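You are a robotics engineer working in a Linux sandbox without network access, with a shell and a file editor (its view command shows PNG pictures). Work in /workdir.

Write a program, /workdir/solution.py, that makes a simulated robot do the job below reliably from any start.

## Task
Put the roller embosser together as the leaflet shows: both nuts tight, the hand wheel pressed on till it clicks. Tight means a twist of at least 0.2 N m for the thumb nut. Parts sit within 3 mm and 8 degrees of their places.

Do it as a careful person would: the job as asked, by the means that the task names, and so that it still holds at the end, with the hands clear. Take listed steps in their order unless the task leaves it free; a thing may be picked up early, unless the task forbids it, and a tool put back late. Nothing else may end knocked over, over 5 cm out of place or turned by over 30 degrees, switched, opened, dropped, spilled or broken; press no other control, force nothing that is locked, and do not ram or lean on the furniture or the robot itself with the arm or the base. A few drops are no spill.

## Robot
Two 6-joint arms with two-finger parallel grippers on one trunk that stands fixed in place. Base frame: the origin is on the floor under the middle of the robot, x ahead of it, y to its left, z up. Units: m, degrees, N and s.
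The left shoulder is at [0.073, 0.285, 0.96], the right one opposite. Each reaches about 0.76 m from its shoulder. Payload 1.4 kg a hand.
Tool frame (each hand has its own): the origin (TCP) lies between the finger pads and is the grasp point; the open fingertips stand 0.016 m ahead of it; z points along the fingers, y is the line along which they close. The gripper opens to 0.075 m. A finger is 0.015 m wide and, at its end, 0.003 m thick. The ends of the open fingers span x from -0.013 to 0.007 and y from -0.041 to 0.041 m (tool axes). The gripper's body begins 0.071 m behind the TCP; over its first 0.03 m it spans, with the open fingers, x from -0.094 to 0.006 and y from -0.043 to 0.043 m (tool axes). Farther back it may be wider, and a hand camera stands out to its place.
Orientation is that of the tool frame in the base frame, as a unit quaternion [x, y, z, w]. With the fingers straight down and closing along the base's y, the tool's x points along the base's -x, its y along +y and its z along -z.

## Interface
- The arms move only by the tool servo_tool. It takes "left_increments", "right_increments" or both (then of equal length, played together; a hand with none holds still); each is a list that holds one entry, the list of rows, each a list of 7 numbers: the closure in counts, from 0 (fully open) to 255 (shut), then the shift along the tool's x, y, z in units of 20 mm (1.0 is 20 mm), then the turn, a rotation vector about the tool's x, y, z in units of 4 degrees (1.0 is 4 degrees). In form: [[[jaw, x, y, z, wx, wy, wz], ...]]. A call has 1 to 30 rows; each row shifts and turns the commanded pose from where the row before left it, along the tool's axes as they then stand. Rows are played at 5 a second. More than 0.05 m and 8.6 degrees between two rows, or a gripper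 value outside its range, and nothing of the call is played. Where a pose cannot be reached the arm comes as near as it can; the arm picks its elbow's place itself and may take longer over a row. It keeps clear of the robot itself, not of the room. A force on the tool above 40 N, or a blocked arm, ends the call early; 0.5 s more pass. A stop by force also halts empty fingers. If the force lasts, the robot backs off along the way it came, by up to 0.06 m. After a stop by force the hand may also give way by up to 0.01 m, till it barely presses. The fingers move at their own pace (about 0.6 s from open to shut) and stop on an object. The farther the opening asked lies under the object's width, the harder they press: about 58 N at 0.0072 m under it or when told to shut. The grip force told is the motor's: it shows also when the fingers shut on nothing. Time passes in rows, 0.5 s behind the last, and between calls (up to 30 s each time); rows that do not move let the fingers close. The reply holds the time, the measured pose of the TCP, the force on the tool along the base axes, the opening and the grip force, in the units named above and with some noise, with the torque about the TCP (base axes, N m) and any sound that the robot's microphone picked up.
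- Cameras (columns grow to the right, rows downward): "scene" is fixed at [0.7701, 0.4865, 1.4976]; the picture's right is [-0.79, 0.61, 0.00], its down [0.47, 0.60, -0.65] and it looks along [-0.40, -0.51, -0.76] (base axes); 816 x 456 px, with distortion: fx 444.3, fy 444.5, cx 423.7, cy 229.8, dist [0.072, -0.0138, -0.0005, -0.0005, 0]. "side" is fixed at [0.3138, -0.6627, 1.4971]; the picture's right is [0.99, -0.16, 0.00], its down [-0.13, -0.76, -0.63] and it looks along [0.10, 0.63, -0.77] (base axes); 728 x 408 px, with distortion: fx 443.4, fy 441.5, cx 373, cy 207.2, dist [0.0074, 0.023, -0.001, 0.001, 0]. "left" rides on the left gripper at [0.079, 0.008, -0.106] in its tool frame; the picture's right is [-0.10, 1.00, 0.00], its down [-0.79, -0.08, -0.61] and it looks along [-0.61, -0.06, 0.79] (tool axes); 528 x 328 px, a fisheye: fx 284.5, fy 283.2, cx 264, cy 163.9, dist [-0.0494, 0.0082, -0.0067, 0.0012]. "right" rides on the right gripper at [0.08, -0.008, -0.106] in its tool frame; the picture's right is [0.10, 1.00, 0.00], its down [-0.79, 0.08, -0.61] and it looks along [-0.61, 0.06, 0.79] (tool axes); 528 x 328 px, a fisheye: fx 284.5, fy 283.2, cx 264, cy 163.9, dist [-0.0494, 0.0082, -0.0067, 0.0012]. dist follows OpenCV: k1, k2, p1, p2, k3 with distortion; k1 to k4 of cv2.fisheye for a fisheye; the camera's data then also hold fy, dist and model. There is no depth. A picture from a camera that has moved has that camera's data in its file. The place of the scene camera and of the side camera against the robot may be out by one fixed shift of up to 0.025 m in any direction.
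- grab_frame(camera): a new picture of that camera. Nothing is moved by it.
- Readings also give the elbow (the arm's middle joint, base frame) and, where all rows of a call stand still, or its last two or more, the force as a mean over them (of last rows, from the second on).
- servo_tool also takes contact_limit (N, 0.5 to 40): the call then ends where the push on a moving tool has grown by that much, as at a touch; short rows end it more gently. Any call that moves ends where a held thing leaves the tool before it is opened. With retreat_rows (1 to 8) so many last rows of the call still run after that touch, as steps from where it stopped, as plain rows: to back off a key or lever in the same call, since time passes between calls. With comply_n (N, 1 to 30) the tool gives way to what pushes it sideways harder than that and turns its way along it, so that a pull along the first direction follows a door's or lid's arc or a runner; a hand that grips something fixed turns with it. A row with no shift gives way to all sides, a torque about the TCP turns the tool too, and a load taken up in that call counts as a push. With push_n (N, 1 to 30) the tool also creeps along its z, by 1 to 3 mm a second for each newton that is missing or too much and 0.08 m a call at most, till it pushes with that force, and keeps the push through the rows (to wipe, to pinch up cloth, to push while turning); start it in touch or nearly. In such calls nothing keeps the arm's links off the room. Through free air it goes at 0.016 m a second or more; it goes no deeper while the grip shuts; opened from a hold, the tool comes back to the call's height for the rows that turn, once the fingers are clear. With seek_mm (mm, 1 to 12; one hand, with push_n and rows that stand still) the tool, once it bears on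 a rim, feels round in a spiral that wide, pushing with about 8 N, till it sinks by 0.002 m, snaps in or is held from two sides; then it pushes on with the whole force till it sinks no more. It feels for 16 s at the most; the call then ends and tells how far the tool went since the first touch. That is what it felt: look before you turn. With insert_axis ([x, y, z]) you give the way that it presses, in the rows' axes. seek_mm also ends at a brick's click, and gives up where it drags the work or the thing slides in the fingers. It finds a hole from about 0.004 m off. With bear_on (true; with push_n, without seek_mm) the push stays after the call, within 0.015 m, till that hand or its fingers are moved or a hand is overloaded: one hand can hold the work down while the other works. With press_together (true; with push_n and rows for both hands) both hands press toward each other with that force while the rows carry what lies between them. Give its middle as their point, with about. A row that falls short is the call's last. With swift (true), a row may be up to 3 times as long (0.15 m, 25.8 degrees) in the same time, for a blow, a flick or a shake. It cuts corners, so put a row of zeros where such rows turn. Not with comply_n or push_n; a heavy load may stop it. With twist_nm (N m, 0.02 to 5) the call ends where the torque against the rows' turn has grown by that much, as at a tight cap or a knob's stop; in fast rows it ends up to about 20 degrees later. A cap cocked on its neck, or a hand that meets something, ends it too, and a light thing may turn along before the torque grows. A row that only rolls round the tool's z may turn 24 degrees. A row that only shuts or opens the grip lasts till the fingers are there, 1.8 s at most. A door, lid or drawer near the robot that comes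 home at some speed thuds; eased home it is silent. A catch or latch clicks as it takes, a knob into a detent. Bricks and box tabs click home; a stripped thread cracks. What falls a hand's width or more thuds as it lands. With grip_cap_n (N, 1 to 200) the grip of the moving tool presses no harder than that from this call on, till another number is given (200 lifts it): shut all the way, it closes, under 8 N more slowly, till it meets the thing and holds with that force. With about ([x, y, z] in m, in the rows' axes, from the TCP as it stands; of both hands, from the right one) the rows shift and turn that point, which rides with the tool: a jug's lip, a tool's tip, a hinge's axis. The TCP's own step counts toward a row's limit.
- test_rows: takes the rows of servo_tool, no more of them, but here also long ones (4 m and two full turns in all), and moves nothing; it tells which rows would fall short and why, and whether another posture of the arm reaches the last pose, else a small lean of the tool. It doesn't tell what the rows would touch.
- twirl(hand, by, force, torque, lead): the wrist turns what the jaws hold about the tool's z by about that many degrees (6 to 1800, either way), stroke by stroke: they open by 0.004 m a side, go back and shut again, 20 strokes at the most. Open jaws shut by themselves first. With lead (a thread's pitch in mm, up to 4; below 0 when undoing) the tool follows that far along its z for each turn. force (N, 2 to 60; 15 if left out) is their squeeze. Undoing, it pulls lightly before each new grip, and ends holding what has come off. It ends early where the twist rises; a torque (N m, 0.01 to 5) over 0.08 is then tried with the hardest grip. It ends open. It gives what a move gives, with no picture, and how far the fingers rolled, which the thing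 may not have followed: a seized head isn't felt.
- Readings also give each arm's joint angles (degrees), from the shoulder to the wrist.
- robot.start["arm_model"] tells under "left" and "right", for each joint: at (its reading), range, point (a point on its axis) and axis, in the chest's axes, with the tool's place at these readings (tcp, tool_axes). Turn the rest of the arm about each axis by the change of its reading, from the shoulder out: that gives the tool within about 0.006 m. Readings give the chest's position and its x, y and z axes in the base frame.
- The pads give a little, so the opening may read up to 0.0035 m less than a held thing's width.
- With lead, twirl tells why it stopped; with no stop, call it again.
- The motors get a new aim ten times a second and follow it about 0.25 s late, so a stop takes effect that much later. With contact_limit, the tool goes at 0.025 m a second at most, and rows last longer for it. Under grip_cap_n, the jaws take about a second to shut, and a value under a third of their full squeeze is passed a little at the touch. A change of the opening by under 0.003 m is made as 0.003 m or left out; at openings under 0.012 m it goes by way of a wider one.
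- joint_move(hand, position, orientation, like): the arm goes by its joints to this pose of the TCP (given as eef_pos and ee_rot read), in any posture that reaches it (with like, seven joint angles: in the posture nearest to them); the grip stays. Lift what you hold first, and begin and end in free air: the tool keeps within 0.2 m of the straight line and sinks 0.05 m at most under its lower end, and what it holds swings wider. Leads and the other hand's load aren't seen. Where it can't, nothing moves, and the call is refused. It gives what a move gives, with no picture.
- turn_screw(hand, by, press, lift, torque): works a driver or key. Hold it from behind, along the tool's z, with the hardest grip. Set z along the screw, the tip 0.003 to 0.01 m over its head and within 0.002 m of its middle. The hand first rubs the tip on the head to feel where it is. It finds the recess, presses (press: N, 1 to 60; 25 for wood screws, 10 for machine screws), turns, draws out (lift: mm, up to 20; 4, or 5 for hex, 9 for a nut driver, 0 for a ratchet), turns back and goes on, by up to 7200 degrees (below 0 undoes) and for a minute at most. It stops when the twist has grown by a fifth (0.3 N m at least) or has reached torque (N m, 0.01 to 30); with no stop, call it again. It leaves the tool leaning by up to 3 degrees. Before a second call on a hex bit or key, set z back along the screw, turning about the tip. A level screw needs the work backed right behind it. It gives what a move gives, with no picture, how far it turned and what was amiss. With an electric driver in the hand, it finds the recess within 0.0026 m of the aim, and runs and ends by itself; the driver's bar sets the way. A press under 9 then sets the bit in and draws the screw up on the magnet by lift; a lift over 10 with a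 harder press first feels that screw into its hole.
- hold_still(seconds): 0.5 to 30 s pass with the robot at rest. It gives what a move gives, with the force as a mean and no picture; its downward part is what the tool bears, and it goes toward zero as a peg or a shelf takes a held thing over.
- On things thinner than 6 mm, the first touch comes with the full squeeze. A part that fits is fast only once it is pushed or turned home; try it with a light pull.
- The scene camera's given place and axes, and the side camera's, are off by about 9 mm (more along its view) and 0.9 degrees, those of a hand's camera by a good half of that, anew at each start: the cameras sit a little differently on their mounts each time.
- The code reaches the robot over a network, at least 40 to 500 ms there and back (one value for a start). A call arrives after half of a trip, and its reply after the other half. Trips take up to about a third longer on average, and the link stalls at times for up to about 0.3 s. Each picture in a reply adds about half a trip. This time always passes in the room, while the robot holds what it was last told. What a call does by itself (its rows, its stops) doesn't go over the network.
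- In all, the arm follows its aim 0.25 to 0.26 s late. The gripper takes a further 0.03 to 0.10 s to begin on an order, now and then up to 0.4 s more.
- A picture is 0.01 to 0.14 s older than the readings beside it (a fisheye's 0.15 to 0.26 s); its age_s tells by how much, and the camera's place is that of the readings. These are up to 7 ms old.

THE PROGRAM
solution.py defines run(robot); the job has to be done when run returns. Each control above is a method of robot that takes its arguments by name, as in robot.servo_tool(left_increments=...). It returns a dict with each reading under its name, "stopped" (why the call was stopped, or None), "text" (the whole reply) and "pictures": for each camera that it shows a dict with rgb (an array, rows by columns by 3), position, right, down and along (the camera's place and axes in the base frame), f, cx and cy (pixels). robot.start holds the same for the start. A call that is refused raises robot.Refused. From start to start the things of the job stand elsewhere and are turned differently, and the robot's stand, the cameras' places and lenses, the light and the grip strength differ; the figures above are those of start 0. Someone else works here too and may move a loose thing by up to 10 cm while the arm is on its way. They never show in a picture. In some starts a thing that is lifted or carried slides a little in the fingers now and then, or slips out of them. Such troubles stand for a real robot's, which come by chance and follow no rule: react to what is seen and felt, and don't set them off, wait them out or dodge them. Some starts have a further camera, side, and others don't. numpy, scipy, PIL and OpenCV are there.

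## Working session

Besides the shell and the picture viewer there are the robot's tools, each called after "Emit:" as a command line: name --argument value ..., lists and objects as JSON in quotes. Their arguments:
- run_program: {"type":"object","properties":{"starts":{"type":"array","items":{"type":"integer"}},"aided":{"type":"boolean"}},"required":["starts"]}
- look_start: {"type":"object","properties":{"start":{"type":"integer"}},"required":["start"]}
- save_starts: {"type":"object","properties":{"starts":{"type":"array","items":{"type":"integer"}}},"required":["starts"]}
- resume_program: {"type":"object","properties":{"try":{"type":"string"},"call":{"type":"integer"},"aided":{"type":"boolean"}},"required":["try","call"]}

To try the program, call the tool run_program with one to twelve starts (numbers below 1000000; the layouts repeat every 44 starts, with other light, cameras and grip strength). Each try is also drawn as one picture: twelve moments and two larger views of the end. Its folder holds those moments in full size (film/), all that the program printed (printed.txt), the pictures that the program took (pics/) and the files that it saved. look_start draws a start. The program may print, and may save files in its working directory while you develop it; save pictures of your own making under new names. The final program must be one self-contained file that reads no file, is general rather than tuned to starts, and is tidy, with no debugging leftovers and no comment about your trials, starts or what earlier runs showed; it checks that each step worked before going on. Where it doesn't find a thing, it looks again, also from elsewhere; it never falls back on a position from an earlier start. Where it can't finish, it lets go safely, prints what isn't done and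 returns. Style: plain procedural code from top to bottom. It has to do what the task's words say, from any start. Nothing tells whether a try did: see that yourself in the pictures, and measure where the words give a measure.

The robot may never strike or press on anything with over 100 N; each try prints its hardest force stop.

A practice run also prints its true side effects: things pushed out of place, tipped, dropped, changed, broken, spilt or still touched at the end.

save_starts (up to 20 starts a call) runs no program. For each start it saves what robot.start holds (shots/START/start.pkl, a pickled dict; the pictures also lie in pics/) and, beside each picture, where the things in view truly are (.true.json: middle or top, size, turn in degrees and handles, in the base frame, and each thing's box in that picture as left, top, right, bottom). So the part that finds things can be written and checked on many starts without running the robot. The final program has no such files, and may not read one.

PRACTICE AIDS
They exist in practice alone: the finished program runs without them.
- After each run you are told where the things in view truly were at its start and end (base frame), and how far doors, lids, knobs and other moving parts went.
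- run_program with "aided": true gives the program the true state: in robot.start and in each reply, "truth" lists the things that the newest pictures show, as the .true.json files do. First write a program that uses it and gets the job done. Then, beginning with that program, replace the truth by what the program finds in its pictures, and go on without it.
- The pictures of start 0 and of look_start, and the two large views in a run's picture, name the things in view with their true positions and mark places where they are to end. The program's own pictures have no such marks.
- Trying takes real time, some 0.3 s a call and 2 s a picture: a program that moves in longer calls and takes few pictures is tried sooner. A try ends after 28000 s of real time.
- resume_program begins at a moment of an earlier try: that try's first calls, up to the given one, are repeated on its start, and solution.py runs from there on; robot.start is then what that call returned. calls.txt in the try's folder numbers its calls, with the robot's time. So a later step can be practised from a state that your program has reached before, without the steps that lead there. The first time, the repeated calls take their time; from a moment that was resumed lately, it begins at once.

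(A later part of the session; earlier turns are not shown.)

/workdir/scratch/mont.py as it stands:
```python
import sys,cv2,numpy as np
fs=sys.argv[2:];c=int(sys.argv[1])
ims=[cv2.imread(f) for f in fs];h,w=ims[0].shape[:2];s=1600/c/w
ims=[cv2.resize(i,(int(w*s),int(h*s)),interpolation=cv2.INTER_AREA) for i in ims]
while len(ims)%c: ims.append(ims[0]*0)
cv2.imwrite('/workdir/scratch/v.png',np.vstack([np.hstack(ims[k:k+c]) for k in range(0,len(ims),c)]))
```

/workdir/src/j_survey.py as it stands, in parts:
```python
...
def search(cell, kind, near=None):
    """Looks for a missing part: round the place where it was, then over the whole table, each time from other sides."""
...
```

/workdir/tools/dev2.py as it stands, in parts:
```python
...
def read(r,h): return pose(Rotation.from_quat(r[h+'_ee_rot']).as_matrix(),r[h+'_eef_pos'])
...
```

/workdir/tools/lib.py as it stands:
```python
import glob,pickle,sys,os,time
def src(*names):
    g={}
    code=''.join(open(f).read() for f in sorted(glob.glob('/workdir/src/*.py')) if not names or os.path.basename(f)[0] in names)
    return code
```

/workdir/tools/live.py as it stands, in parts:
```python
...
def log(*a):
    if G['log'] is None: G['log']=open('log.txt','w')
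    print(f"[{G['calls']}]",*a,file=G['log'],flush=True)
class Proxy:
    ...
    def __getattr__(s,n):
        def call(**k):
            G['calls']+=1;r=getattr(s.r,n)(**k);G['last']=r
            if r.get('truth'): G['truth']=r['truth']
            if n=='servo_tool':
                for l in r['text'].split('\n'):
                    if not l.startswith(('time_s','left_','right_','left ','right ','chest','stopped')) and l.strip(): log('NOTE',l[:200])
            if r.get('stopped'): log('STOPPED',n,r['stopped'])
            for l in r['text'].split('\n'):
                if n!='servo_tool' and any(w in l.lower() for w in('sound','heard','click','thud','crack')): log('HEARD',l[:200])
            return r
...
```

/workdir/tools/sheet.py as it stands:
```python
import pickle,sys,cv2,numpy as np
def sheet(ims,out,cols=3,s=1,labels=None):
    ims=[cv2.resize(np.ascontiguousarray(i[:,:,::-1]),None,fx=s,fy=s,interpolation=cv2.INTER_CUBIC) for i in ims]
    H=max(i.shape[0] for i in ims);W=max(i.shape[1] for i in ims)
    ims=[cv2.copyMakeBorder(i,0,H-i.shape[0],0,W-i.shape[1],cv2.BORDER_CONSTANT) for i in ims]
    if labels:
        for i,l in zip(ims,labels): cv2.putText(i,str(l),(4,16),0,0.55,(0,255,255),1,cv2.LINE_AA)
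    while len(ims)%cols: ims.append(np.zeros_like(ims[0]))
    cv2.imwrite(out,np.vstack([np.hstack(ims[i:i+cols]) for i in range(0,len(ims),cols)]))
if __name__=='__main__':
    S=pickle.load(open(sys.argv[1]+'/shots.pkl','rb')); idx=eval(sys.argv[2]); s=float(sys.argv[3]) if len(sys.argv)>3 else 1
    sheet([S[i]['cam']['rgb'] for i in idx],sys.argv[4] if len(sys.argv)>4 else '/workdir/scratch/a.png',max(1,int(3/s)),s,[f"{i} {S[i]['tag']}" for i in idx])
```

View /workdir/scratch/v.png

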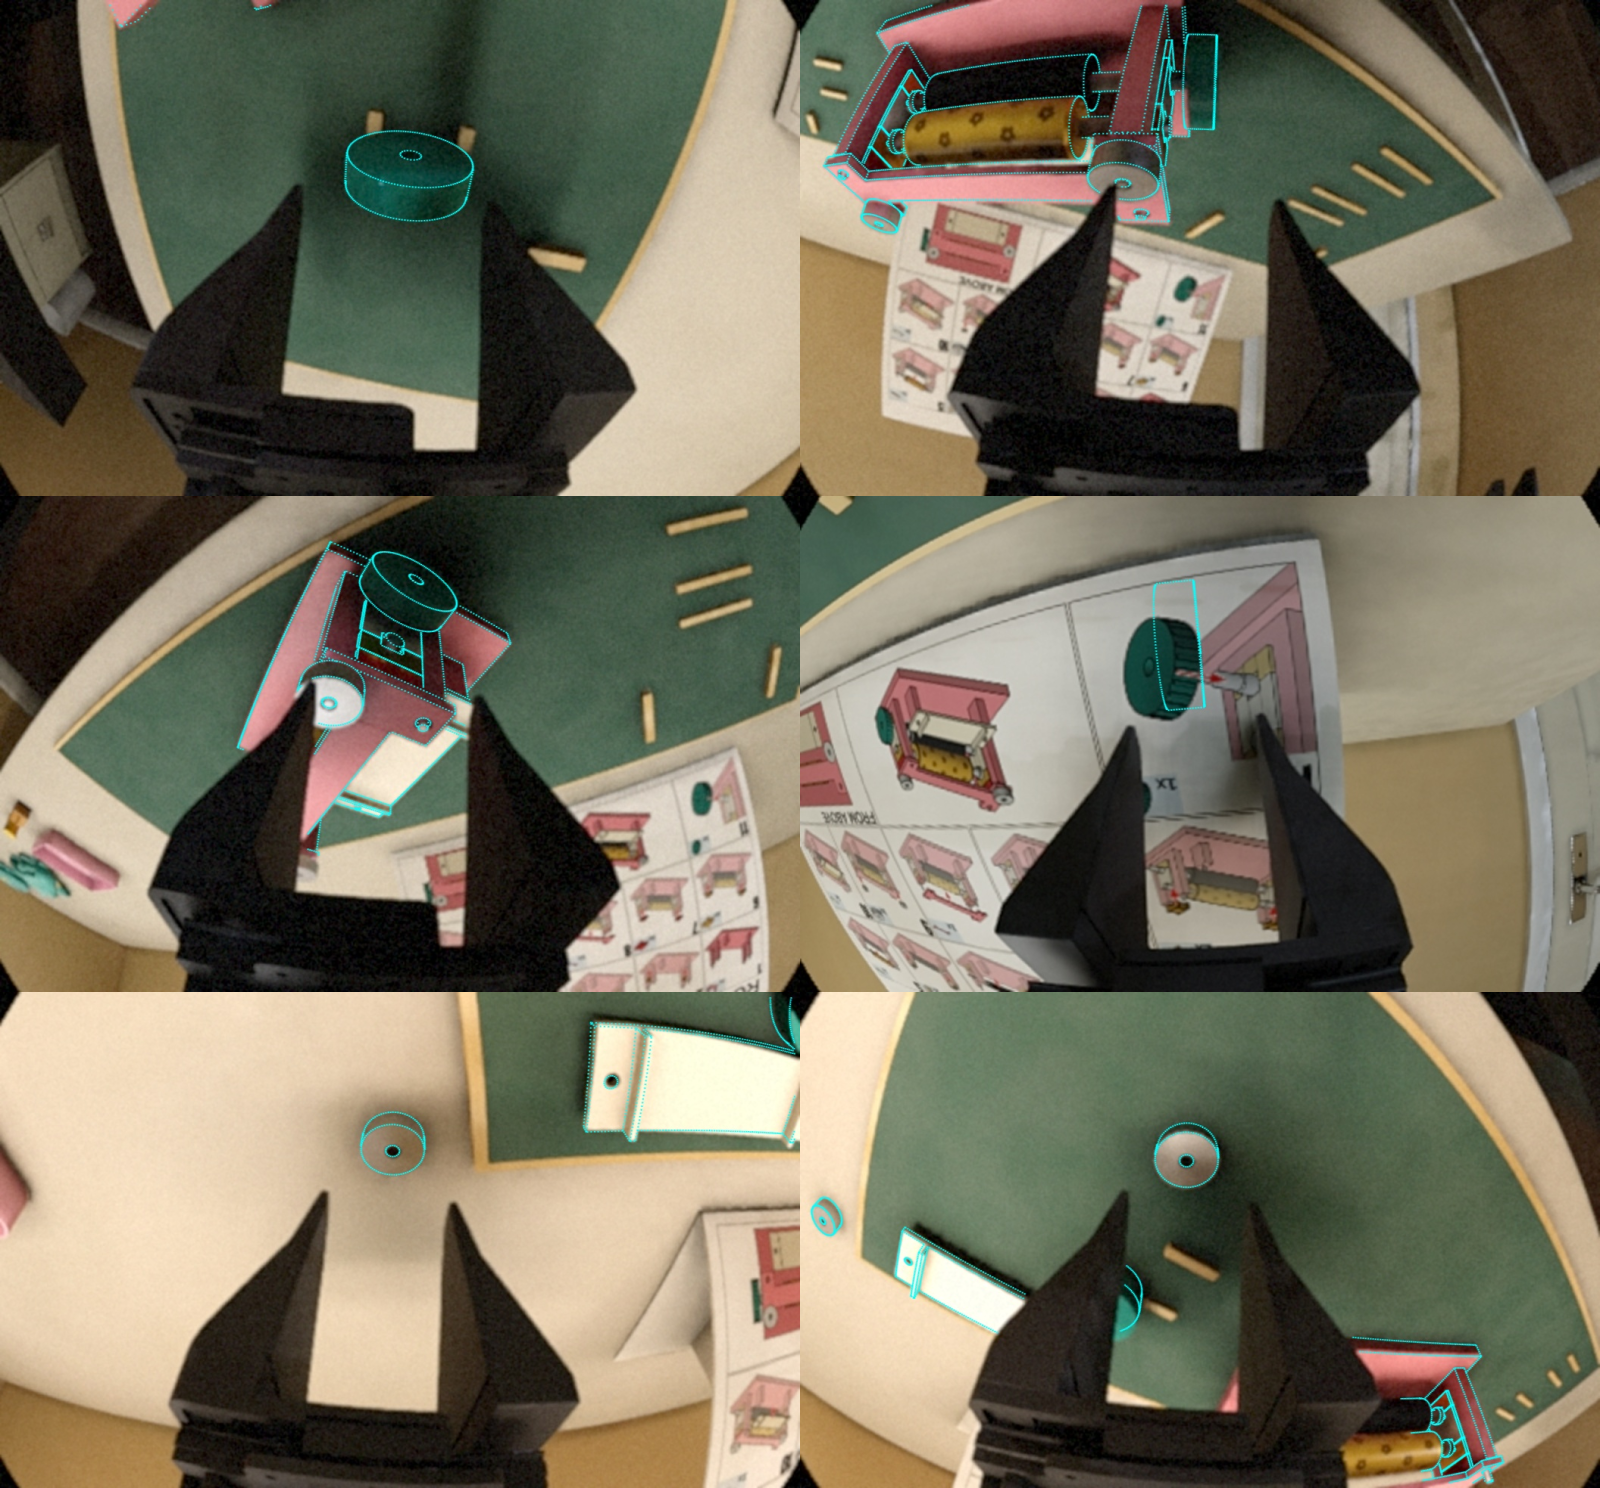

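```bash
cd /workdir; d=runs/039_start590; grep -v '   r[0-9]' $d/log.txt | grep -v ' lag ' | awk '/SEAT 6/,0' | head -75 | cut -c1-180
```

```text
[278] ==== SEAT 6 upper half bearing t=393
[278] PLAN half t=393 cpu 0.1 left cost 13 moves 1 rise 3.0 open 33 w 19 skew 0
[280] hover True 0.56 [ 0.28 -0.01 -0.29 -0.    0.    0.03] match 0.50 beyond [ 0.07  1.39 -1.77  0.24  0.18  0.08]
[287] take True w 18.3 [0.95 0.   0.17 0.   0.37 0.  ]
[288] DROPPED half at [444.33  32.28 868.06]
[292] look F0.47 [ 0.09  0.45 -0.32]
[292] CHECK true []
[292]   fit False 0.08 c0.00 [-0.14  0.16  0.06 -0.09  0.   -0.08]
[292]   fit False 0.06 c0.00 [ 0.1  -0.02  4.44  0.02 -0.04  0.02]
[294] look F0.57 [ 0.76  0.45 -0.01]
[294] CHECK true []
[294]   fit False 0.11 c0.00 [-0.14 -0.01  0.12 -0.19 -0.02 -0.25]
[294]   fit False 0.09 c0.00 [ 0.29 -0.12  4.29  0.05  0.   -0.01]
[296] look F0.55 [-0.27 -0.84  0.46]
[296] CHECK true []
[296]   fit False 0.09 c0.00 [-0.1   0.13 -0.03  0.09  0.03  0.01]
[296]   fit False 0.08 c0.00 [ 0.06 -0.27 26.93  0.06 -0.09  0.07]
[296] FORGET half [445.27  34.69 820.59]
[296] SEARCH half [0.45 0.03 0.75] t=414
[296] SAVED search296
[336] SEARCHED half 0 t=472 [(array([282., 351., 755.]), 90)] true [(array([444.,  35., 780.]), 0)]
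[336] DOES NOT SIT
[336] PLAN half t=472 cpu 0.1 left cost 23 moves 1 rise 3.2 open 33 w 19 skew 0
[338] hover True 0.63 [ 0.01 -0.16  1.03  0.    0.   -0.15] match 0.72 beyond [-0.33  2.18 -0.64  0.35  0.17 -0.05]
[345] take True w 18.3 [ 0.04  0.   -1.24  0.    0.36  0.  ]
[347] look F0.55 [ 0.11 -0.   -0.06] P0.44/294 slip [ 0.43 -0.51  1.25  0.07 -0.92 -0.75] at [ 0.28 -0.96 40.51  1.42 -0.53  0.35] true [(array([-0.6, -2.1, 42. ]), 1)]
[353]   enter 27.0 -> 24.3
[356]   slide_down 3.2 -> 4.5
[357]   slip_past_collar 3.2 -> 4.8
[357]   home True [-0.32 -0.32  4.75]
[359] put_in True
[361] look F0.53 [ 0.12  0.87 -0.25]
[361] CHECK true [(array([-0.4,  0.1,  5. ]), 0)]
[361]   fit True 0.22 c0.85 [ 0.    0.09  1.32 -0.03  0.23 -0.09]
[361]   fit True 0.23 c0.93 [ 0.29 -0.06  6.68  0.    0.12  0.06]
[361] SAVED s6
[361] ==== SEAT 7 upper half bearing t=505
[361] PLAN half t=505 cpu 6.8 left cost 182 moves 3 rise 0.0 open 28 w 14 skew 0
[363] hover False 0.33 [  6.06   1.52   0.03  -0.    -0.   179.62] match 0.72 beyond [-1.25 -1.51  0.72  0.03  0.02 -0.21]
[363] FORGET half [288.12 352.88 754.98]
[363] SEARCH half [0.29 0.35 0.75] t=518
[363] SAVED search363
[456] SEARCHED half 0 t=641 [(array([202., 438., 752.]), 90)] true []
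[456] PLAN half t=641 cpu 6.6 left cost 98 moves 2 rise 3.9 open 33 w 19 skew 0
[459] hover True 0.43 [  14.43   12.     -6.51   -2.18 -126.34 -126.34] match 0.94 beyond [-0.34 -0.04 -0.07  0.01  0.05 -0.08]
[459] PLAN half t=654 cpu 6.8 left cost 186 moves 3 rise 0.0 open 28 w 14 skew 0
[461] hover True 0.40 [ 1.   -6.32  0.01  0.    0.   -0.31] match 0.66 beyond [-0.98 -0.94 -0.17 -0.1   0.16 -0.27]
[466] take False w 28.1 False
[466] PLAN half t=672 cpu 7.6 left cost 218 moves 3 rise 0.0 open 46 w 32 skew 0
[468] hover True 0.48 [  14.52   10.02    1.49   22.74    0.27 -176.26] match 0.90 beyond [ 0.14 -0.9  -0.14 -0.11  0.   -0.03]
[468] PLAN half t=683 cpu 2.0 left cost 117 moves 2 rise 3.0 open 46 w 32 skew 0
[470] hover True 0.45 [ 0.48  1.87 -0.61 -0.08  7.65  1.42] match 0.94 beyond [-0.38 -0.39  0.21 -0.13 -0.01 -0.15]
[478] take False w 45.6 False
[478] PLAN half t=695 cpu 5.9 left cost 140 moves 2 rise 6.5 open 46 w 32 skew 0
[480] hover True 0.38 [-2.12 13.99  0.8  -0.05 -9.04  0.43] match 0.90 beyond [ 0.13 -1.34 -0.03 -0.12 -0.03 -0.16]
[480] PLAN half t=702 cpu 6.3 left cost 138 moves 2 rise 3.5 open 51 w 32 skew 12
[482] hover True 0.37 [ 0.02  1.12  0.02 -0.01 -0.27  0.45] match 0.93 beyond [-0.14 -1.52 -0.09 -0.17  0.01 -0.25]
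[489] take False w 51.1 False
[489] PLAN half t=718 cpu 6.1 left cost 139 moves 2 rise 3.5 open 51 w 32 skew 12
[491] hover True 0.37 [ 0.45  1.01 -0.05 -0.03  0.61 -2.08] match 0.90 beyond [-0.11 -0.74  0.1  -0.13  0.02 -0.06]
[498] take False w 51.5 False
[498] PLAN half t=734 cpu 6.2 left cost 146 moves 2 rise 3.0 open 58 w 32 skew 27
[500] hover True 0.48 [-0.12 12.2   0.09 -1.9   4.22 -0.6 ] match 0.90 beyond [-0.83 -1.42 -0.05 -0.17  0.1  -0.31]
[500] PLAN half t=742 cpu 5.9 left cost 131 moves 2 rise 3.0 open 51 w 32 skew 12
[502] hover True 0.37 [ 0.98  7.14  0.04  1.78 11.5   0.11] match 0.90 beyond [-0.22 -0.87  0.17 -0.16  0.03 -0.07]
[502] PLAN half t=750 cpu 6.4 left cost 143 moves 2 rise 3.5 open 51 w 32 skew 12
[504] hover True 0.38 [13.98 -7.08  7.22  0.01  0.01  0.21] match 0.93 beyond [-0.26 -1.24  0.21 -0.2   0.04 -0.14]
[504] PLAN half t=758 cpu 5.9 left cost 118 moves 2 rise 5.5 open 51 w 32 skew 12
[506] hover True 0.59 [  6.83  -5.44   2.55  -4.36  13.45 178.87] match 0.94 beyond [-0.53 -0.85  0.12 -0.14  0.08 -0.14]
[506] PLAN half t=766 cpu 6.3 left cost 139 moves 2 rise 4.0 open 58 w 32 skew 27
[508] hover True 0.53 [  9.66   7.1   -2.54   8.93  -4.58 -89.46] match 0.97 beyond [-1.17 -0.65  0.   -0.1   0.16 -0.31]
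[508] PLAN half t=778 cpu 1.9 left cost 123 moves 2 rise 3.0 open 46 w 32 skew 0
[510] hover True 0.44 [ -8.77 -10.44   7.09 -22.94  25.14  88.55] match 0.78 beyond [-1.92 -0.82 -0.65 -0.17  0.36 -0.21]
[510] PLAN half t=784 cpu 6.2 left cost 135 moves 2 rise 3.5 open 46 w 32 skew 0
[512] hover True 0.39 [-15.6    3.58  -4.41  26.56 -49.12  10.27] match 0.82 beyond [-0.45 -0.02 -1.24  0.27  0.22 -0.08]
```

```bash
cd /workdir; d=runs/039_start590; awk '/SEAT 5/,/SEAT 6/' $d/log.txt | grep -v ' lag ' | cut -c1-200; awk '/SEAT 6/,/SEAT 7/' $d/log.txt | sed -n '/^\[347\]/,/^\[361\]/p' | cut -c1-170; ls $d | head -80 | tr '\n' ' '; python3 scratch/mont.py 2 $d/{347_half,361_check_half,461_hover_half,470_hover_half}.jpg
```

```text
[247] ==== SEAT 5 flower roller t=357
[247] PLAN flower t=357 cpu 0.2 left cost 18 moves 1 rise 0.4 open 39 w 30 skew 0
[249] hover True 0.55 [ 0.08  0.43  0.23 -0.05 -0.    0.02] match 0.72 beyond [-1.92 -1.48 -1.23 -0.12  0.3  -0.14]
[255] take False w 39.4 False
[255] PLAN flower t=368 cpu 0.2 left cost 22 moves 1 rise 0.0 open 39 w 30 skew 0
[257] hover True 0.49 [-0.11 -0.29  0.13  0.    0.   -0.07] match 0.75 beyond [-2.08 -0.06 -0.74  0.03  0.24  0.15]
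[262] take True w 29.3 [-0.27  0.   -0.33  0.    0.01  0.  ]
[264] look F0.50 [-0.47  0.2   0.08] P0.40/536 slip [-1.28  0.34  0.52 -0.01  1.11 -0.35] at [ 0.4  -0.38 43.32  0.62 -2.09  0.4 ] true [(array([ 0.6,  0. , 43. ]), 89)]
[268] look F0.48 [0.95 0.33 0.14] P0.37/542 slip [-1.12  0.2   0.21 -0.    1.03 -0.09] at [ 0.86  0.93 25.33 -0.23  0.48 -0.48] true [(array([ 0. ,  2.7, 24. ]), 92)]
[270]    r1  -3.5 [-1.39  0.91 10.31 -0.11  0.28 -0.38] [-0.2, -0.4, -2.5]
[271]    r1  -3.5 [-1.1   1.15  6.99 -0.11  0.28 -0.38] [3.2, -1.3, -2.2]
[272]    r1  -3.5 [-0.75  0.04  3.69 -0.11  0.28 -0.23] [0.0, -0.1, -1.8]
[273]    r1  -3.5 [-0.3  -0.42  2.38 -0.17  0.37 -0.23] [1.9, -1.2, 1.1]
[273]   enter 5.0 -> 2.4
[274]    r1  -8.4 [-0.45 -0.91  1.39 -0.42  0.62 -0.13] [4.1, -3.4, 3.4]
[274]   slide_down 0.0 -> 1.4
[274]   home True [-0.45 -0.91  1.39]
[276] put_in True
[278] look F0.51 [-0.58 -0.41 -0.07]
[278] CHECK true [(array([-1.1,  1.1,  0. ]), 90)]
[278]   fit True 0.55 c0.82 [-0.3   0.62  0.91  0.   -0.13  0.04]
[278]   fit False 0.24 c0.78 [-0.04  0.12  3.27  0.01  2.4   0.57]
[278] SAVED s5
[278] ==== SEAT 6 upper half bearing t=393
[347] look F0.55 [ 0.11 -0.   -0.06] P0.44/294 slip [ 0.43 -0.51  1.25  0.07 -0.92 -0.75] at [ 0.28 -0.96 40.51  1.42 -0.53  0.35] true [(array([-0.6, -2.1, 42. ]), 1)]
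[350]    r1  -3.5 [-0.   -0.26 30.68  0.22  0.16  0.11] [2.0, -1.9, -0.7]
[351]    r1  -3.5 [ 0.22  0.26 28.15  0.22  0.16  0.11] [0.3, -0.5, -0.5]
[352]    r1  -3.5 [-1.06 -0.18 26.84  0.11  0.55  0.18] [0.5, -0.2, -0.2]
[353]    r1  -3.5 [-0.44  0.2  24.33  0.12  0.54  0.04] [0.8, -1.2, 0.1]
[353]   enter 27.0 -> 24.3
[354]    r1 -18.0 [-0.11 -0.84 22.64 -0.53  0.4   0.21] [-5.5, 4.2, 5.5]
[355]    r1  -3.7 [-0.21  0.12 21.62 -1.06  0.19  0.03] [-3.8, 1.4, 5.8]
[356]    r8  -1.0 [-0.11 -0.06  4.49 -0.66 -0.04  0.15] [-0.9, 0.7, 1.3]
[356]   slide_down 3.2 -> 4.5
[357]    r5   0.0 [-0.32 -0.32  4.75 -0.23 -0.18  0.16] [1.4, -2.7, 2.4]
[357]   slip_past_collar 3.2 -> 4.8
[357]   home True [-0.32 -0.32  4.75]
[359] put_in True
[361] look F0.53 [ 0.12  0.87 -0.25]
027_look.jpg 027_look.view 038_frame.jpg 041_hover_half.jpg 041_hover_half.view 050_half.jpg 050_half.view 053_half.jpg 053_half.view 070_check_half.jpg 070_check_half.view 072_hover_half.jpg 072_hover_half.view 086_hover_half.jpg 086_hover_half.view 101_hover_half.jpg 101_hover_half.view 119_hover_half.jpg 119_hover_half.view 128_half.jpg 128_half.view 141_check_half.jpg 141_check_half.view 143_hover_rubber.jpg 143_hover_rubber.view 152_hover_rubber.jpg 152_hover_rubber.view 161_hover_rubber.jpg 161_hover_rubber.view 170_rubber.jpg 170_rubber.view 174_rubber.jpg 174_rubber.view 183_check_rubber.jpg 183_check_rubber.view 186_hover_double.jpg 186_hover_double.view 193_double.jpg 193_double.view 210_check_double.jpg 210_check_double.view 213_hover_double.jpg 213_hover_double.view 222_double.jpg 222_double.view 234_double.jpg 234_double.view 247_check_double.jpg 247_check_double.view 249_hover_flower.jpg 249_hover_flower.view 257_hover_flower.jpg 257_hover_flower.view 264_flower.jpg 264_flower.view 268_flower.jpg 268_flower.view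 278_check_flower.jpg 278_check_flower.view 280_hover_half.jpg 280_hover_half.view 292_check_half.jpg 292_check_half.view 294_check_half.jpg 294_check_half.view 296_check_half.jpg 296_check_half.view 338_hover_half.jpg 338_hover_half.view 347_half.jpg 347_half.view 361_check_half.jpg 361_check_half.view 363_hover_half.jpg 363_hover_half.view 459_hover_half.jpg 459_hover_half.view 461_hover_half.jpg 461_hover_half.view 468_hover_half.jpg 
```

View /workdir/scratch/v.png

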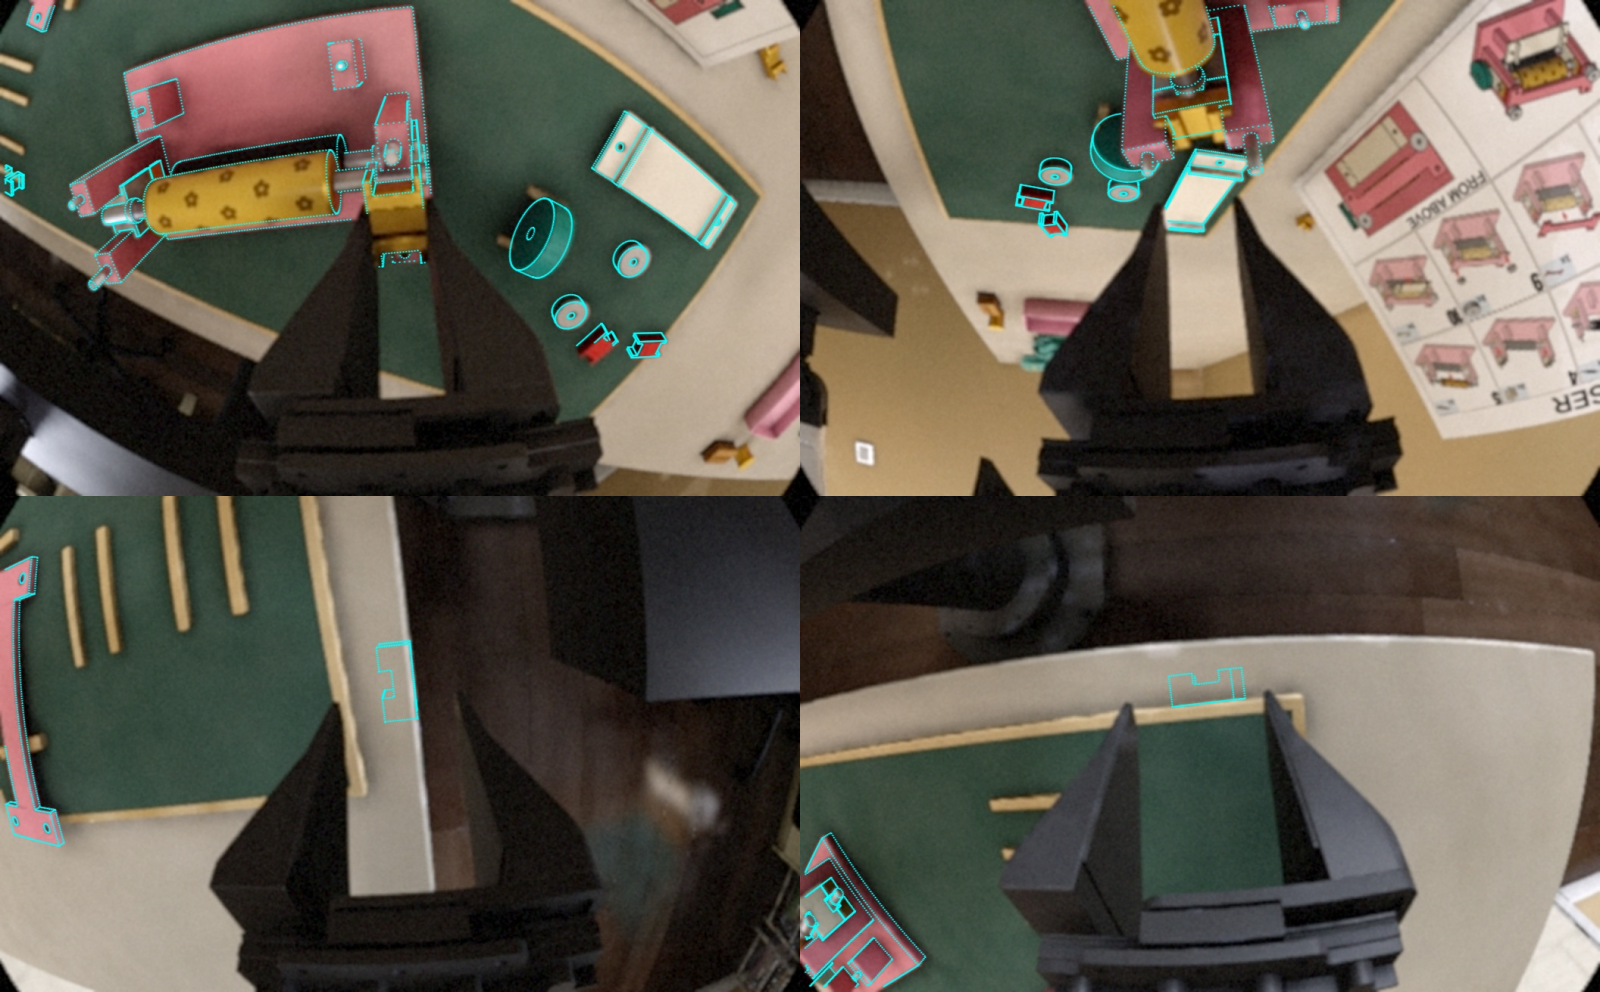

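```bash
cd /workdir; cat > scratch/d1.py <<'E'
import glob,re,sys
for f in sorted(glob.glob('runs/03[4-9]_*/log.txt')+glob.glob('runs/04*/log.txt')):
    L=open(f).read().split('\n');seat=None
    for i,l in enumerate(L):
        m=re.search(r'==== SEAT (\d+)',l)
        if m: seat=int(m[1])
        if 'slip_past_collar' in l and seat in(3,4,6,7):
            j=i-1;rs=[]
            while 'slide_down' not in L[j]: rs.insert(0,L[j].split('[')[2].split()[2]);j-=1
            ch=next((x for x in L[i:] if 'CHECK' in x),'')
            if rs or re.search(r', +[3-9]\. *\]',ch): print(f[5:17],seat,L[j].split('slide_down')[1],rs,ch[ch.find('true'):][:60])
E
python3 scratch/d1.py; grep -c slip_past_collar runs/03[4-9]_*/log.txt | awk -F: '{s+=$2} END{print s}'
```

```text
034_start17/ 6  3.0 -> 3.4 ['1.74'] true [(array([-0.8, -0.5,  0. ]), 180)]
034_start23/ 6  3.2 -> 5.3 ['3.46'] true [(array([ 0.5, -0.4,  0. ]), 180)]
034_start23/ 7  3.2 -> 3.8 ['3.64'] true [(array([-0.1,  0.9,  0. ]), 180)]
035_start1/l 3  2.8 -> 52.2 ['33.57', '33.57', '33.6'] true [(array([0.2, 0.1, 0. ]), 0)]
035_start1/l 6  3.2 -> 4.3 ['4.98'] true [(array([-0.6,  0.7,  0. ]), 180)]
035_start1/l 7  3.6 -> 5.1 ['4.24'] true [(array([0.8, 0.4, 0. ]), 180)]
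035_start13/ 6  3.0 -> 3.9 ['4.77'] true [(array([-0.1, -0.4,  0. ]), 180)]
035_start13/ 7  3.0 -> 3.9 ['3.87'] true [(array([ 0.2, -0.4,  0. ]), 180)]
035_start3/l 7  3.0 -> 4.1 ['4.26'] true [(array([-0.1,  1. ,  0. ]), 180)]
035_start39/ 6  3.6 -> 3.6 ['3.52'] true [(array([-0.4,  0.1,  0. ]), 180)]
035_start39/ 7  4.5 -> 4.4 ['4.68'] true [(array([ 1.1, -1. ,  0. ]), 180)]
036_start104 7  3.2 -> 3.8 ['3.85'] true [(array([0.2, 0.4, 0. ]), 180)]
036_start152 6  3.0 -> 3.3 ['3.02'] true [(array([-1.4,  0.1,  0. ]), 180)]
036_start152 7  3.0 -> 4.0 ['4.'] true [(array([-0.7, -1. ,  4. ]), 175)]
036_start248 4  0.0 -> 53.1 ['53.39', '53.23', '53.17'] true [(array([-2.6,  0.2, 49. ]), 47)]
036_start322 4  0.7 -> 3.2 [] true [(array([ 0.2, -0.4,  4. ]), 178)]
036_start322 4  0.5 -> 3.9 ['2.27'] true [(array([ 1.6, -0.2,  0. ]), 180)]
036_start322 6  3.0 -> 5.5 ['5.6'] true [(array([0.2, 1. , 0. ]), 180)]
036_start322 7  3.0 -> 4.4 ['3.35'] true [(array([ 1.6, -0.2,  0. ]), 180)]
036_start374 6  3.0 -> 3.9 ['3.92'] true [(array([-0.5, -1. ,  0. ]), 180)]
036_start374 7  3.1 -> 5.2 ['5.11'] true [(array([ 0.3, -0.4,  0. ]), 180)]
036_start420 7  3.0 -> 3.8 ['3.81'] true [(array([0.8, 0.4, 0. ]), 180)]
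036_start469 4  0.0 -> 53.9 ['53.94', '54.17', '54.21'] true [(array([ 1.6, -0.1, 49. ]), 44)]
036_start569 6  3.2 -> 3.6 ['3.46'] true [(array([-0.6,  0.7,  0. ]), 180)]
036_start86/ 7  3.2 -> 4.8 ['8.12', '6.83', '4.4'] true [(array([ 0.2, -0.5,  0. ]), 180)]
039_start576 4  0.5 -> 5.8 ['5.87', '6.06', '5.77'] true [(array([ 0.2, -0.5,  4. ]), 2)]
039_start576 6  3.2 -> 4.2 ['1.06'] true [(array([-1.2, -0.1,  0. ]), 180)]
039_start576 7  3.6 -> 5.0 ['4.65'] true [(array([ 0.2, -0.5,  4. ]), 175)]
039_start581 7  3.2 -> 5.0 ['3.3'] true [(array([-0.5,  0.2,  0. ]), 180)]
039_start582 6  3.2 -> 4.6 ['3.13'] true [(array([-0.6,  0.7,  0. ]), 180)]
039_start583 7  3.2 -> 4.5 ['4.69'] true [(array([-0.1,  1. ,  4. ]), 175)]
039_start584 6  3.2 -> 4.9 ['4.48'] true [(array([-0.9, -0.7,  0. ]), 180)]
039_start584 7  3.6 -> 4.7 ['6.92'] true [(array([-0.1,  0.9,  0. ]), 180)]
039_start590 3  1.5 -> 3.3 ['2.53'] true [(array([-0.4,  0.1,  0. ]), 0)]
039_start590 6  3.2 -> 4.5 ['4.75'] true [(array([-0.4,  0.1,  5. ]), 0)]
039_start591 4  0.5 -> 4.4 ['4.54', '4.57', '4.49'] true [(array([ 0.3, -0.3,  0. ]), 0)]
039_start597 4  0.5 -> 46.9 ['46.54', '46.02', '45.9'] true [(array([0.7, 0.6, 4. ]), 2)]
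117Traceback (most recent call last):
  File "/workdir/scratch/d1.py", line 9, in <module>
    while 'slide_down' not in L[j]: rs.insert(0,L[j].split('[')[2].split()[2]);j-=1
                                                ~~~~~~~~~~~~~~~^^^
IndexError: list index out of range
```

```bash
cd /workdir; d=runs/039_start598; grep -v '   r[0-9]' $d/log.txt | grep -v ' lag ' | awk '/SEAT 6/,0' | grep -v "  fit\|SAVED" | head -70 | cut -c1-170
```

```text
[210] ==== SEAT 6 upper half bearing t=288
[210] PLAN half t=288 cpu 0.1 right cost 12 moves 1 rise 3.2 open 33 w 19 skew 0
[211] NOTE stops so far: 1, the hardest at 40 N
[212] NOTE stops so far: 1, the hardest at 40 N
[213] hover True 0.59 [ 0.08  0.04  0.33  0.   -0.   -0.1 ] match 0.79 beyond [-0.1   0.16  0.93  0.12 -0.14 -0.03]
[214] NOTE stops so far: 1, the hardest at 40 N
[215] NOTE stops so far: 1, the hardest at 40 N
[216] NOTE stops so far: 1, the hardest at 40 N
[217] NOTE stops so far: 1, the hardest at 40 N
[218] NOTE stops so far: 1, the hardest at 40 N
[218] take True w 18.3 [-1.22  0.   -0.67  0.   -0.24  0.  ]
[219] NOTE heard: thud
[219] NOTE stops so far: 1, the hardest at 40 N
[219] DROPPED half at [423.94   0.59 867.41]
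[220] NOTE stops so far: 1, the hardest at 40 N
[221] NOTE stops so far: 1, the hardest at 40 N
[222] NOTE stops so far: 1, the hardest at 40 N
[223] look F0.53 [0.54 0.44 0.17]
[223] CHECK true []
[224] NOTE stops so far: 1, the hardest at 40 N
[225] look F0.48 [-0.61  1.29  0.15]
[225] CHECK true []
[226] NOTE stops so far: 1, the hardest at 40 N
[227] look F0.60 [ 1.39 -0.9  -0.19]
[227] CHECK true []
[227] FORGET half [427.24   3.02 821.79]
[227] SEARCH half [0.43 0.   0.75] t=314
[228] NOTE stops so far: 1, the hardest at 40 N
[229] NOTE stops so far: 1, the hardest at 40 N
[231] NOTE stops so far: 1, the hardest at 40 N
[233] NOTE stops so far: 1, the hardest at 40 N
[235] NOTE stops so far: 1, the hardest at 40 N
[236] NOTE stops so far: 1, the hardest at 40 N
[238] NOTE stops so far: 1, the hardest at 40 N
[240] NOTE stops so far: 1, the hardest at 40 N
[242] NOTE stops so far: 1, the hardest at 40 N
[243] NOTE stops so far: 1, the hardest at 40 N
[245] NOTE stops so far: 1, the hardest at 40 N
[247] NOTE stops so far: 1, the hardest at 40 N
[249] NOTE stops so far: 1, the hardest at 40 N
[251] NOTE stops so far: 1, the hardest at 40 N
[253] NOTE stops so far: 1, the hardest at 40 N
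[254] SEARCHED half 0 t=351 [(array([436., -32., 754.]), 180)] true [(array([428.,   5., 780.]), 0), (array([436., -29., 756.]), 180), (array([398., -78., 756.]), 180)]
[254] DOES NOT SIT
[254] PLAN half t=351 cpu 0.2 right cost 13 moves 1 rise 3.2 open 33 w 19 skew 0
[255] NOTE stops so far: 1, the hardest at 40 N
[256] hover True 0.55 [ 0.32  0.43 -0.11 -0.   -0.    0.31] match 0.57 beyond [-1.22 -0.42 -0.05 -0.07  0.09 -0.08]
[257] NOTE stops so far: 1, the hardest at 40 N
[258] NOTE stops so far: 1, the hardest at 40 N
[259] NOTE stops so far: 1, the hardest at 40 N
[260] NOTE stops so far: 1, the hardest at 40 N
[261] NOTE stops so far: 1, the hardest at 40 N
[262] NOTE stops so far: 1, the hardest at 40 N
[262] take True w 18.3 [0.1  0.   0.55 0.   0.26 0.  ]
[263] NOTE stops so far: 1, the hardest at 40 N
[264] look F0.52 [-1.05  0.65  0.13] P0.32/296 slip [-0.79  0.05  0.27  0.02 -0.66 -0.2 ] at [-2.75 -1.35 44.21 -0.67  0.51 -0.08] true [(array([-2.7, -1.7, 44. ]), 179)]
[265] NOTE stops so far: 1, the hardest at 40 N
[266] NOTE stops so far: 1, the hardest at 40 N
[267] NOTE stops so far: 1, the hardest at 40 N
[268] NOTE stops so far: 1, the hardest at 40 N
[268]   enter 27.0 -> 24.9
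[269] NOTE stops so far: 1, the hardest at 40 N
[270] NOTE stops so far: 1, the hardest at 40 N
[270]   slide_down 3.2 -> 4.5
[271] NOTE stops so far: 1, the hardest at 40 N
[271]   slip_past_collar 3.2 -> 2.8
[271]   home True [-2.44 -0.68  2.82]
[272] NOTE stops so far: 1, the hardest at 40 N
[273] NOTE stops so far: 1, the hardest at 40 N
[273] put_in True
```

```bash
cd /workdir; cat > tools/ev.sh <<'E'
#!/bin/bash
# ev.sh DIR FROM_PATTERN [N]
grep -v '   r[0-9]' runs/$1/log.txt | grep -v ' lag \|stops so far\|SAVED' | awk "/$2/,0" | head -${3:-60} | cut -c1-${4:-165}
E
chmod +x tools/ev.sh; sed -i "s/'chest','stopped'))/'chest','stopped','stops so far'))/" tools/live.py; tools/ev.sh 039_start598 'SEAT 7' 45; grep -n -B12 -A3 'STOPPED' runs/039_start598/log.txt | grep -v "stops so" | head -40 | cut -c1-170
```

```text
[275] ==== SEAT 7 upper half bearing t=379
[275] PLAN half t=379 cpu 6.9 right cost 84 moves 2 rise 0.0 open 46 w 32 skew 0
[277] hover False 0.00 [ 0.    0.    0.07  0.   -0.    0.  ] match 0.55 beyond [-2.29 -0.08 -0.91 -0.13  0.3   0.07]
[277] FORGET half [435.78 -31.69 754.15]
[277] SEARCH half [ 0.44 -0.03  0.75] t=392
[281] SEARCHED half 0 t=398 [(array([435., -32., 754.]), 180)] true [(array([428.,   5., 780.]), 0), (array([436., -29., 756.]), 180), (array([427.,   5., 824.]), 18
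[281] PLAN half t=398 cpu 6.7 right cost 84 moves 2 rise 0.0 open 46 w 32 skew 0
[283] hover False 0.00 [-0.  -0.  -0.1  0.  -0.   0. ] match 0.55 beyond [-2.37 -0.04 -1.12 -0.15  0.27  0.07]
[283] FORGET half [435.46 -31.68 754.15]
[283] SEARCH half [ 0.44 -0.03  0.75] t=410
[287] SEARCHED half 0 t=416 [(array([435., -32., 754.]), 180)] true [(array([428.,   5., 780.]), 0), (array([436., -29., 756.]), 180), (array([427.,   5., 824.]), 18
[287] PLAN half t=416 cpu 7.0 right cost 84 moves 2 rise 0.0 open 46 w 32 skew 0
[289] hover False 0.00 [-0.   -0.   -0.09 -0.   -0.    0.  ] match 0.55 beyond [-2.58  0.23 -1.3  -0.08  0.33  0.17]
[289] FORGET half [435.44 -31.61 754.15]
[289] SEARCH half [ 0.44 -0.03  0.75] t=428
[293] FORGET bridge [555.78 425.83 757.22]
[293] SEARCHED half 0 t=435 [(array([435., -32., 754.]), 180)] true [(array([428.,   5., 780.]), 0), (array([436., -29., 756.]), 180), (array([427.,   5., 824.]), 18
[293] PLAN half t=435 cpu 7.0 right cost 84 moves 2 rise 0.0 open 46 w 32 skew 0
[295] hover False 0.00 [ 0.   -0.   -0.03  0.   -0.    0.  ] match 0.56 beyond [-2.61  0.28 -1.02 -0.15  0.3   0.16]
[295] FORGET half [435.46 -31.7  754.15]
[295] SEARCH half [ 0.44 -0.03  0.75] t=448
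[299] SEARCHED half 0 t=454 [(array([435., -32., 754.]), 180)] true [(array([428.,   5., 780.]), 0), (array([436., -29., 756.]), 180), (array([427.,   5., 824.]), 18
[299] PLAN half t=454 cpu 6.7 right cost 84 moves 2 rise 0.0 open 46 w 32 skew 0
[301] hover False 0.00 [ 0.   -0.   -0.05 -0.   -0.    0.  ] match 0.54 beyond [-2.52  0.37 -0.85 -0.17  0.24  0.15]
[301] FORGET half [435.35 -31.72 754.15]
[301] SEARCH half [ 0.44 -0.03  0.75] t=466
[305] SEARCHED half 0 t=472 [(array([436., -32., 754.]), 180)] true [(array([428.,   5., 780.]), 0), (array([436., -29., 756.]), 180), (array([427.,   5., 824.]), 18
[305] PLAN half t=472 cpu 7.3 right cost 84 moves 2 rise 0.0 open 46 w 32 skew 0
[307] hover False 0.00 [-0.   -0.   -0.07  0.   -0.    0.  ] match 0.55 beyond [-2.25 -0.05 -0.87 -0.16  0.28  0.12]
[307] FORGET half [435.53 -31.77 754.15]
[307] SEARCH half [ 0.44 -0.03  0.75] t=484
[311] SEARCHED half 0 t=491 [(array([435., -32., 754.]), 180)] true [(array([428.,   5., 780.]), 0), (array([436., -29., 756.]), 180), (array([427.,   5., 824.]), 18
[311] PLAN half t=491 cpu 7.2 right cost 84 moves 2 rise 0.0 open 46 w 32 skew 0
[313] hover False 0.00 [ 0.    0.   -0.02 -0.   -0.    0.  ] match 0.54 beyond [-2.69  0.07 -1.2  -0.18  0.28  0.11]
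[313] FORGET half [435.38 -31.66 754.15]
[313] SEARCH half [ 0.44 -0.03  0.75] t=503
[317] SEARCHED half 0 t=509 [(array([436., -32., 754.]), 180)] true [(array([428.,   5., 780.]), 0), (array([436., -29., 756.]), 180), (array([427.,   5., 824.]), 18
[317] PLAN half t=509 cpu 7.6 right cost 84 moves 2 rise 0.0 open 46 w 32 skew 0
[319] hover False 0.00 [ 0.    0.   -0.04  0.   -0.    0.  ] match 0.55 beyond [-2.45  0.26 -0.99 -0.16  0.29  0.18]
[319] FORGET half [435.52 -31.6  754.15]
[319] SEARCH half [ 0.44 -0.03  0.75] t=522
[323] SEARCHED half 0 t=529 [(array([435., -32., 754.]), 180)] true [(array([428.,   5., 780.]), 0), (array([436., -29., 756.]), 180), (array([427.,   5., 824.]), 18
[323] PLAN half t=529 cpu 7.7 right cost 84 moves 2 rise 0.0 open 46 w 32 skew 0
[325] hover False 0.00 [ 0.   -0.   -0.06  0.   -0.    0.  ] match 0.55 beyond [-2.04 -0.13 -1.04 -0.15  0.28  0.07]
[325] FORGET half [435.46 -31.67 754.15]
33-[70]   slide_down 10.2 -> 8.2
34-[70]   home True [-0.44 -0.53  8.17]
35-[72] put_in True
36-[74] look F0.59 [ 0.68 -0.2  -0.  ]
37-[74] CHECK true [(array([-0.3,  0.4,  0. ]), 0)]
38-[74]   fit True 0.54 c0.83 [-0.46  0.16  0.13  0.07  0.07  0.01]
39-[74]   fit False 0.14 c0.84 [-0.1  -0.11  4.6  -0.01  0.02  0.04]
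40-[74] SAVED s0
41-[74] ==== SEAT 1 lower half bearing t=110
42-[74] PLAN half t=110 cpu 3.2 right cost 73 moves 1 rise 15.6 open 36 w 19 skew 24
43-[76] hover True 0.44 [ 0.23  0.49 -0.73  2.94 -0.96 -0.57] match 0.56 beyond [-0.25  0.39  1.09 -0.07 -0.07  0.04]
45:[78] STOPPED servo_tool stopped in row 2 (right hand): the force on the tool passed its limit at 40 N (the readings are from after the stop); the commanded pose is now
46-[78]        lag [-0.  0.  0.  0.  0.  0.] F [0.2, -0.3, 0.8] T [0.01, 0.09, 0.03] w 0.0363 stopped in row 2 (right hand): the force on the tool passed its limit at 40 
```

```bash
cd /workdir; sed -n 43,62p runs/039_start598/log.txt | cut -c1-260; grep -E '^\[(7[5-9]|8[0-4])\]' runs/039_start598/moves.txt; d=runs/039_start598; python3 scratch/mont.py 2 $d/{076_hover_half,277_hover_half}.jpg
```

```text
[76] hover True 0.44 [ 0.23  0.49 -0.73  2.94 -0.96 -0.57] match 0.56 beyond [-0.25  0.39  1.09 -0.07 -0.07  0.04]
[78] NOTE stops so far: 1, the hardest at 40 N
[78] STOPPED servo_tool stopped in row 2 (right hand): the force on the tool passed its limit at 40 N (the readings are from after the stop); the commanded pose is now the measured one
[78]        lag [-0.  0.  0.  0.  0.  0.] F [0.2, -0.3, 0.8] T [0.01, 0.09, 0.03] w 0.0363 stopped in row 2 (right hand): the force on the tool passed its limit at 40 N (the readings are from after the stop); the commanded pose is now the measured one
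[79] NOTE stops so far: 1, the hardest at 40 N
[80] NOTE stops so far: 1, the hardest at 40 N
[81] NOTE stops so far: 1, the hardest at 40 N
[81] take True w 18.3 [-2.23  0.    1.13  0.   -0.55  0.  ]
[82] NOTE stops so far: 1, the hardest at 40 N
[83] look F0.52 [ 0.77  0.04 -0.19] P0.36/359 slip [-0.49  0.16  0.63 -0.02  0.32 -0.03] at [ 3.23 -0.18 85.34  0.43 -0.18  0.23] true []
[84] NOTE stops so far: 1, the hardest at 40 N
[85] NOTE stops so far: 1, the hardest at 40 N
[86] NOTE stops so far: 1, the hardest at 40 N
[86]    r1  -3.5 [-0.2  -0.31 76.1  -0.09  0.09  0.19] [3.4, 5.8, 0.2]
[87] NOTE stops so far: 1, the hardest at 40 N
[87]    r1  -3.5 [-0.62  0.83 71.62  0.06  0.17  0.15] [1.2, 3.3, -0.1]
[88] NOTE stops so far: 1, the hardest at 40 N
[88]    r1  -3.5 [ 0.34  0.02 70.49 -0.09  0.09  0.2 ] [-1.8, -3.5, -0.9]
[89] NOTE stops so far: 1, the hardest at 40 N
[89]    r1  -3.5 [-0.11 -0.74 67.96 -0.45  0.07  0.19] [0.6, 0.5, 0.4]
[75] r [ 305.6 -286.3  799.6] tilt 20 F [0.8, 0.8, -0.8] w 40.2
[77] r [ 304.2 -288.7  774.4] tilt 22 F [1.9, 0.7, 1.4] w 36.3
[78] r [ 306.2 -287.2  758.7] tilt 21 F [0.2, -0.3, 0.8] w 36.3
[80] r [ 307.6 -287.3  758.3] tilt 21 F [-0.9, -0.4, 2.7] w 18.3
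[81] r [ 309.8 -287.4  786.8] tilt 21 F [0.1, -0.5, -2.6] w 18.3
[82] r [340.1 126.4 876. ] tilt 16 F [0.0, 0.5, 0.7] w 18.3
[84] r [339.5 122.  863.4] tilt 15 F [2.1, 4.5, -0.3] w 18.3
```

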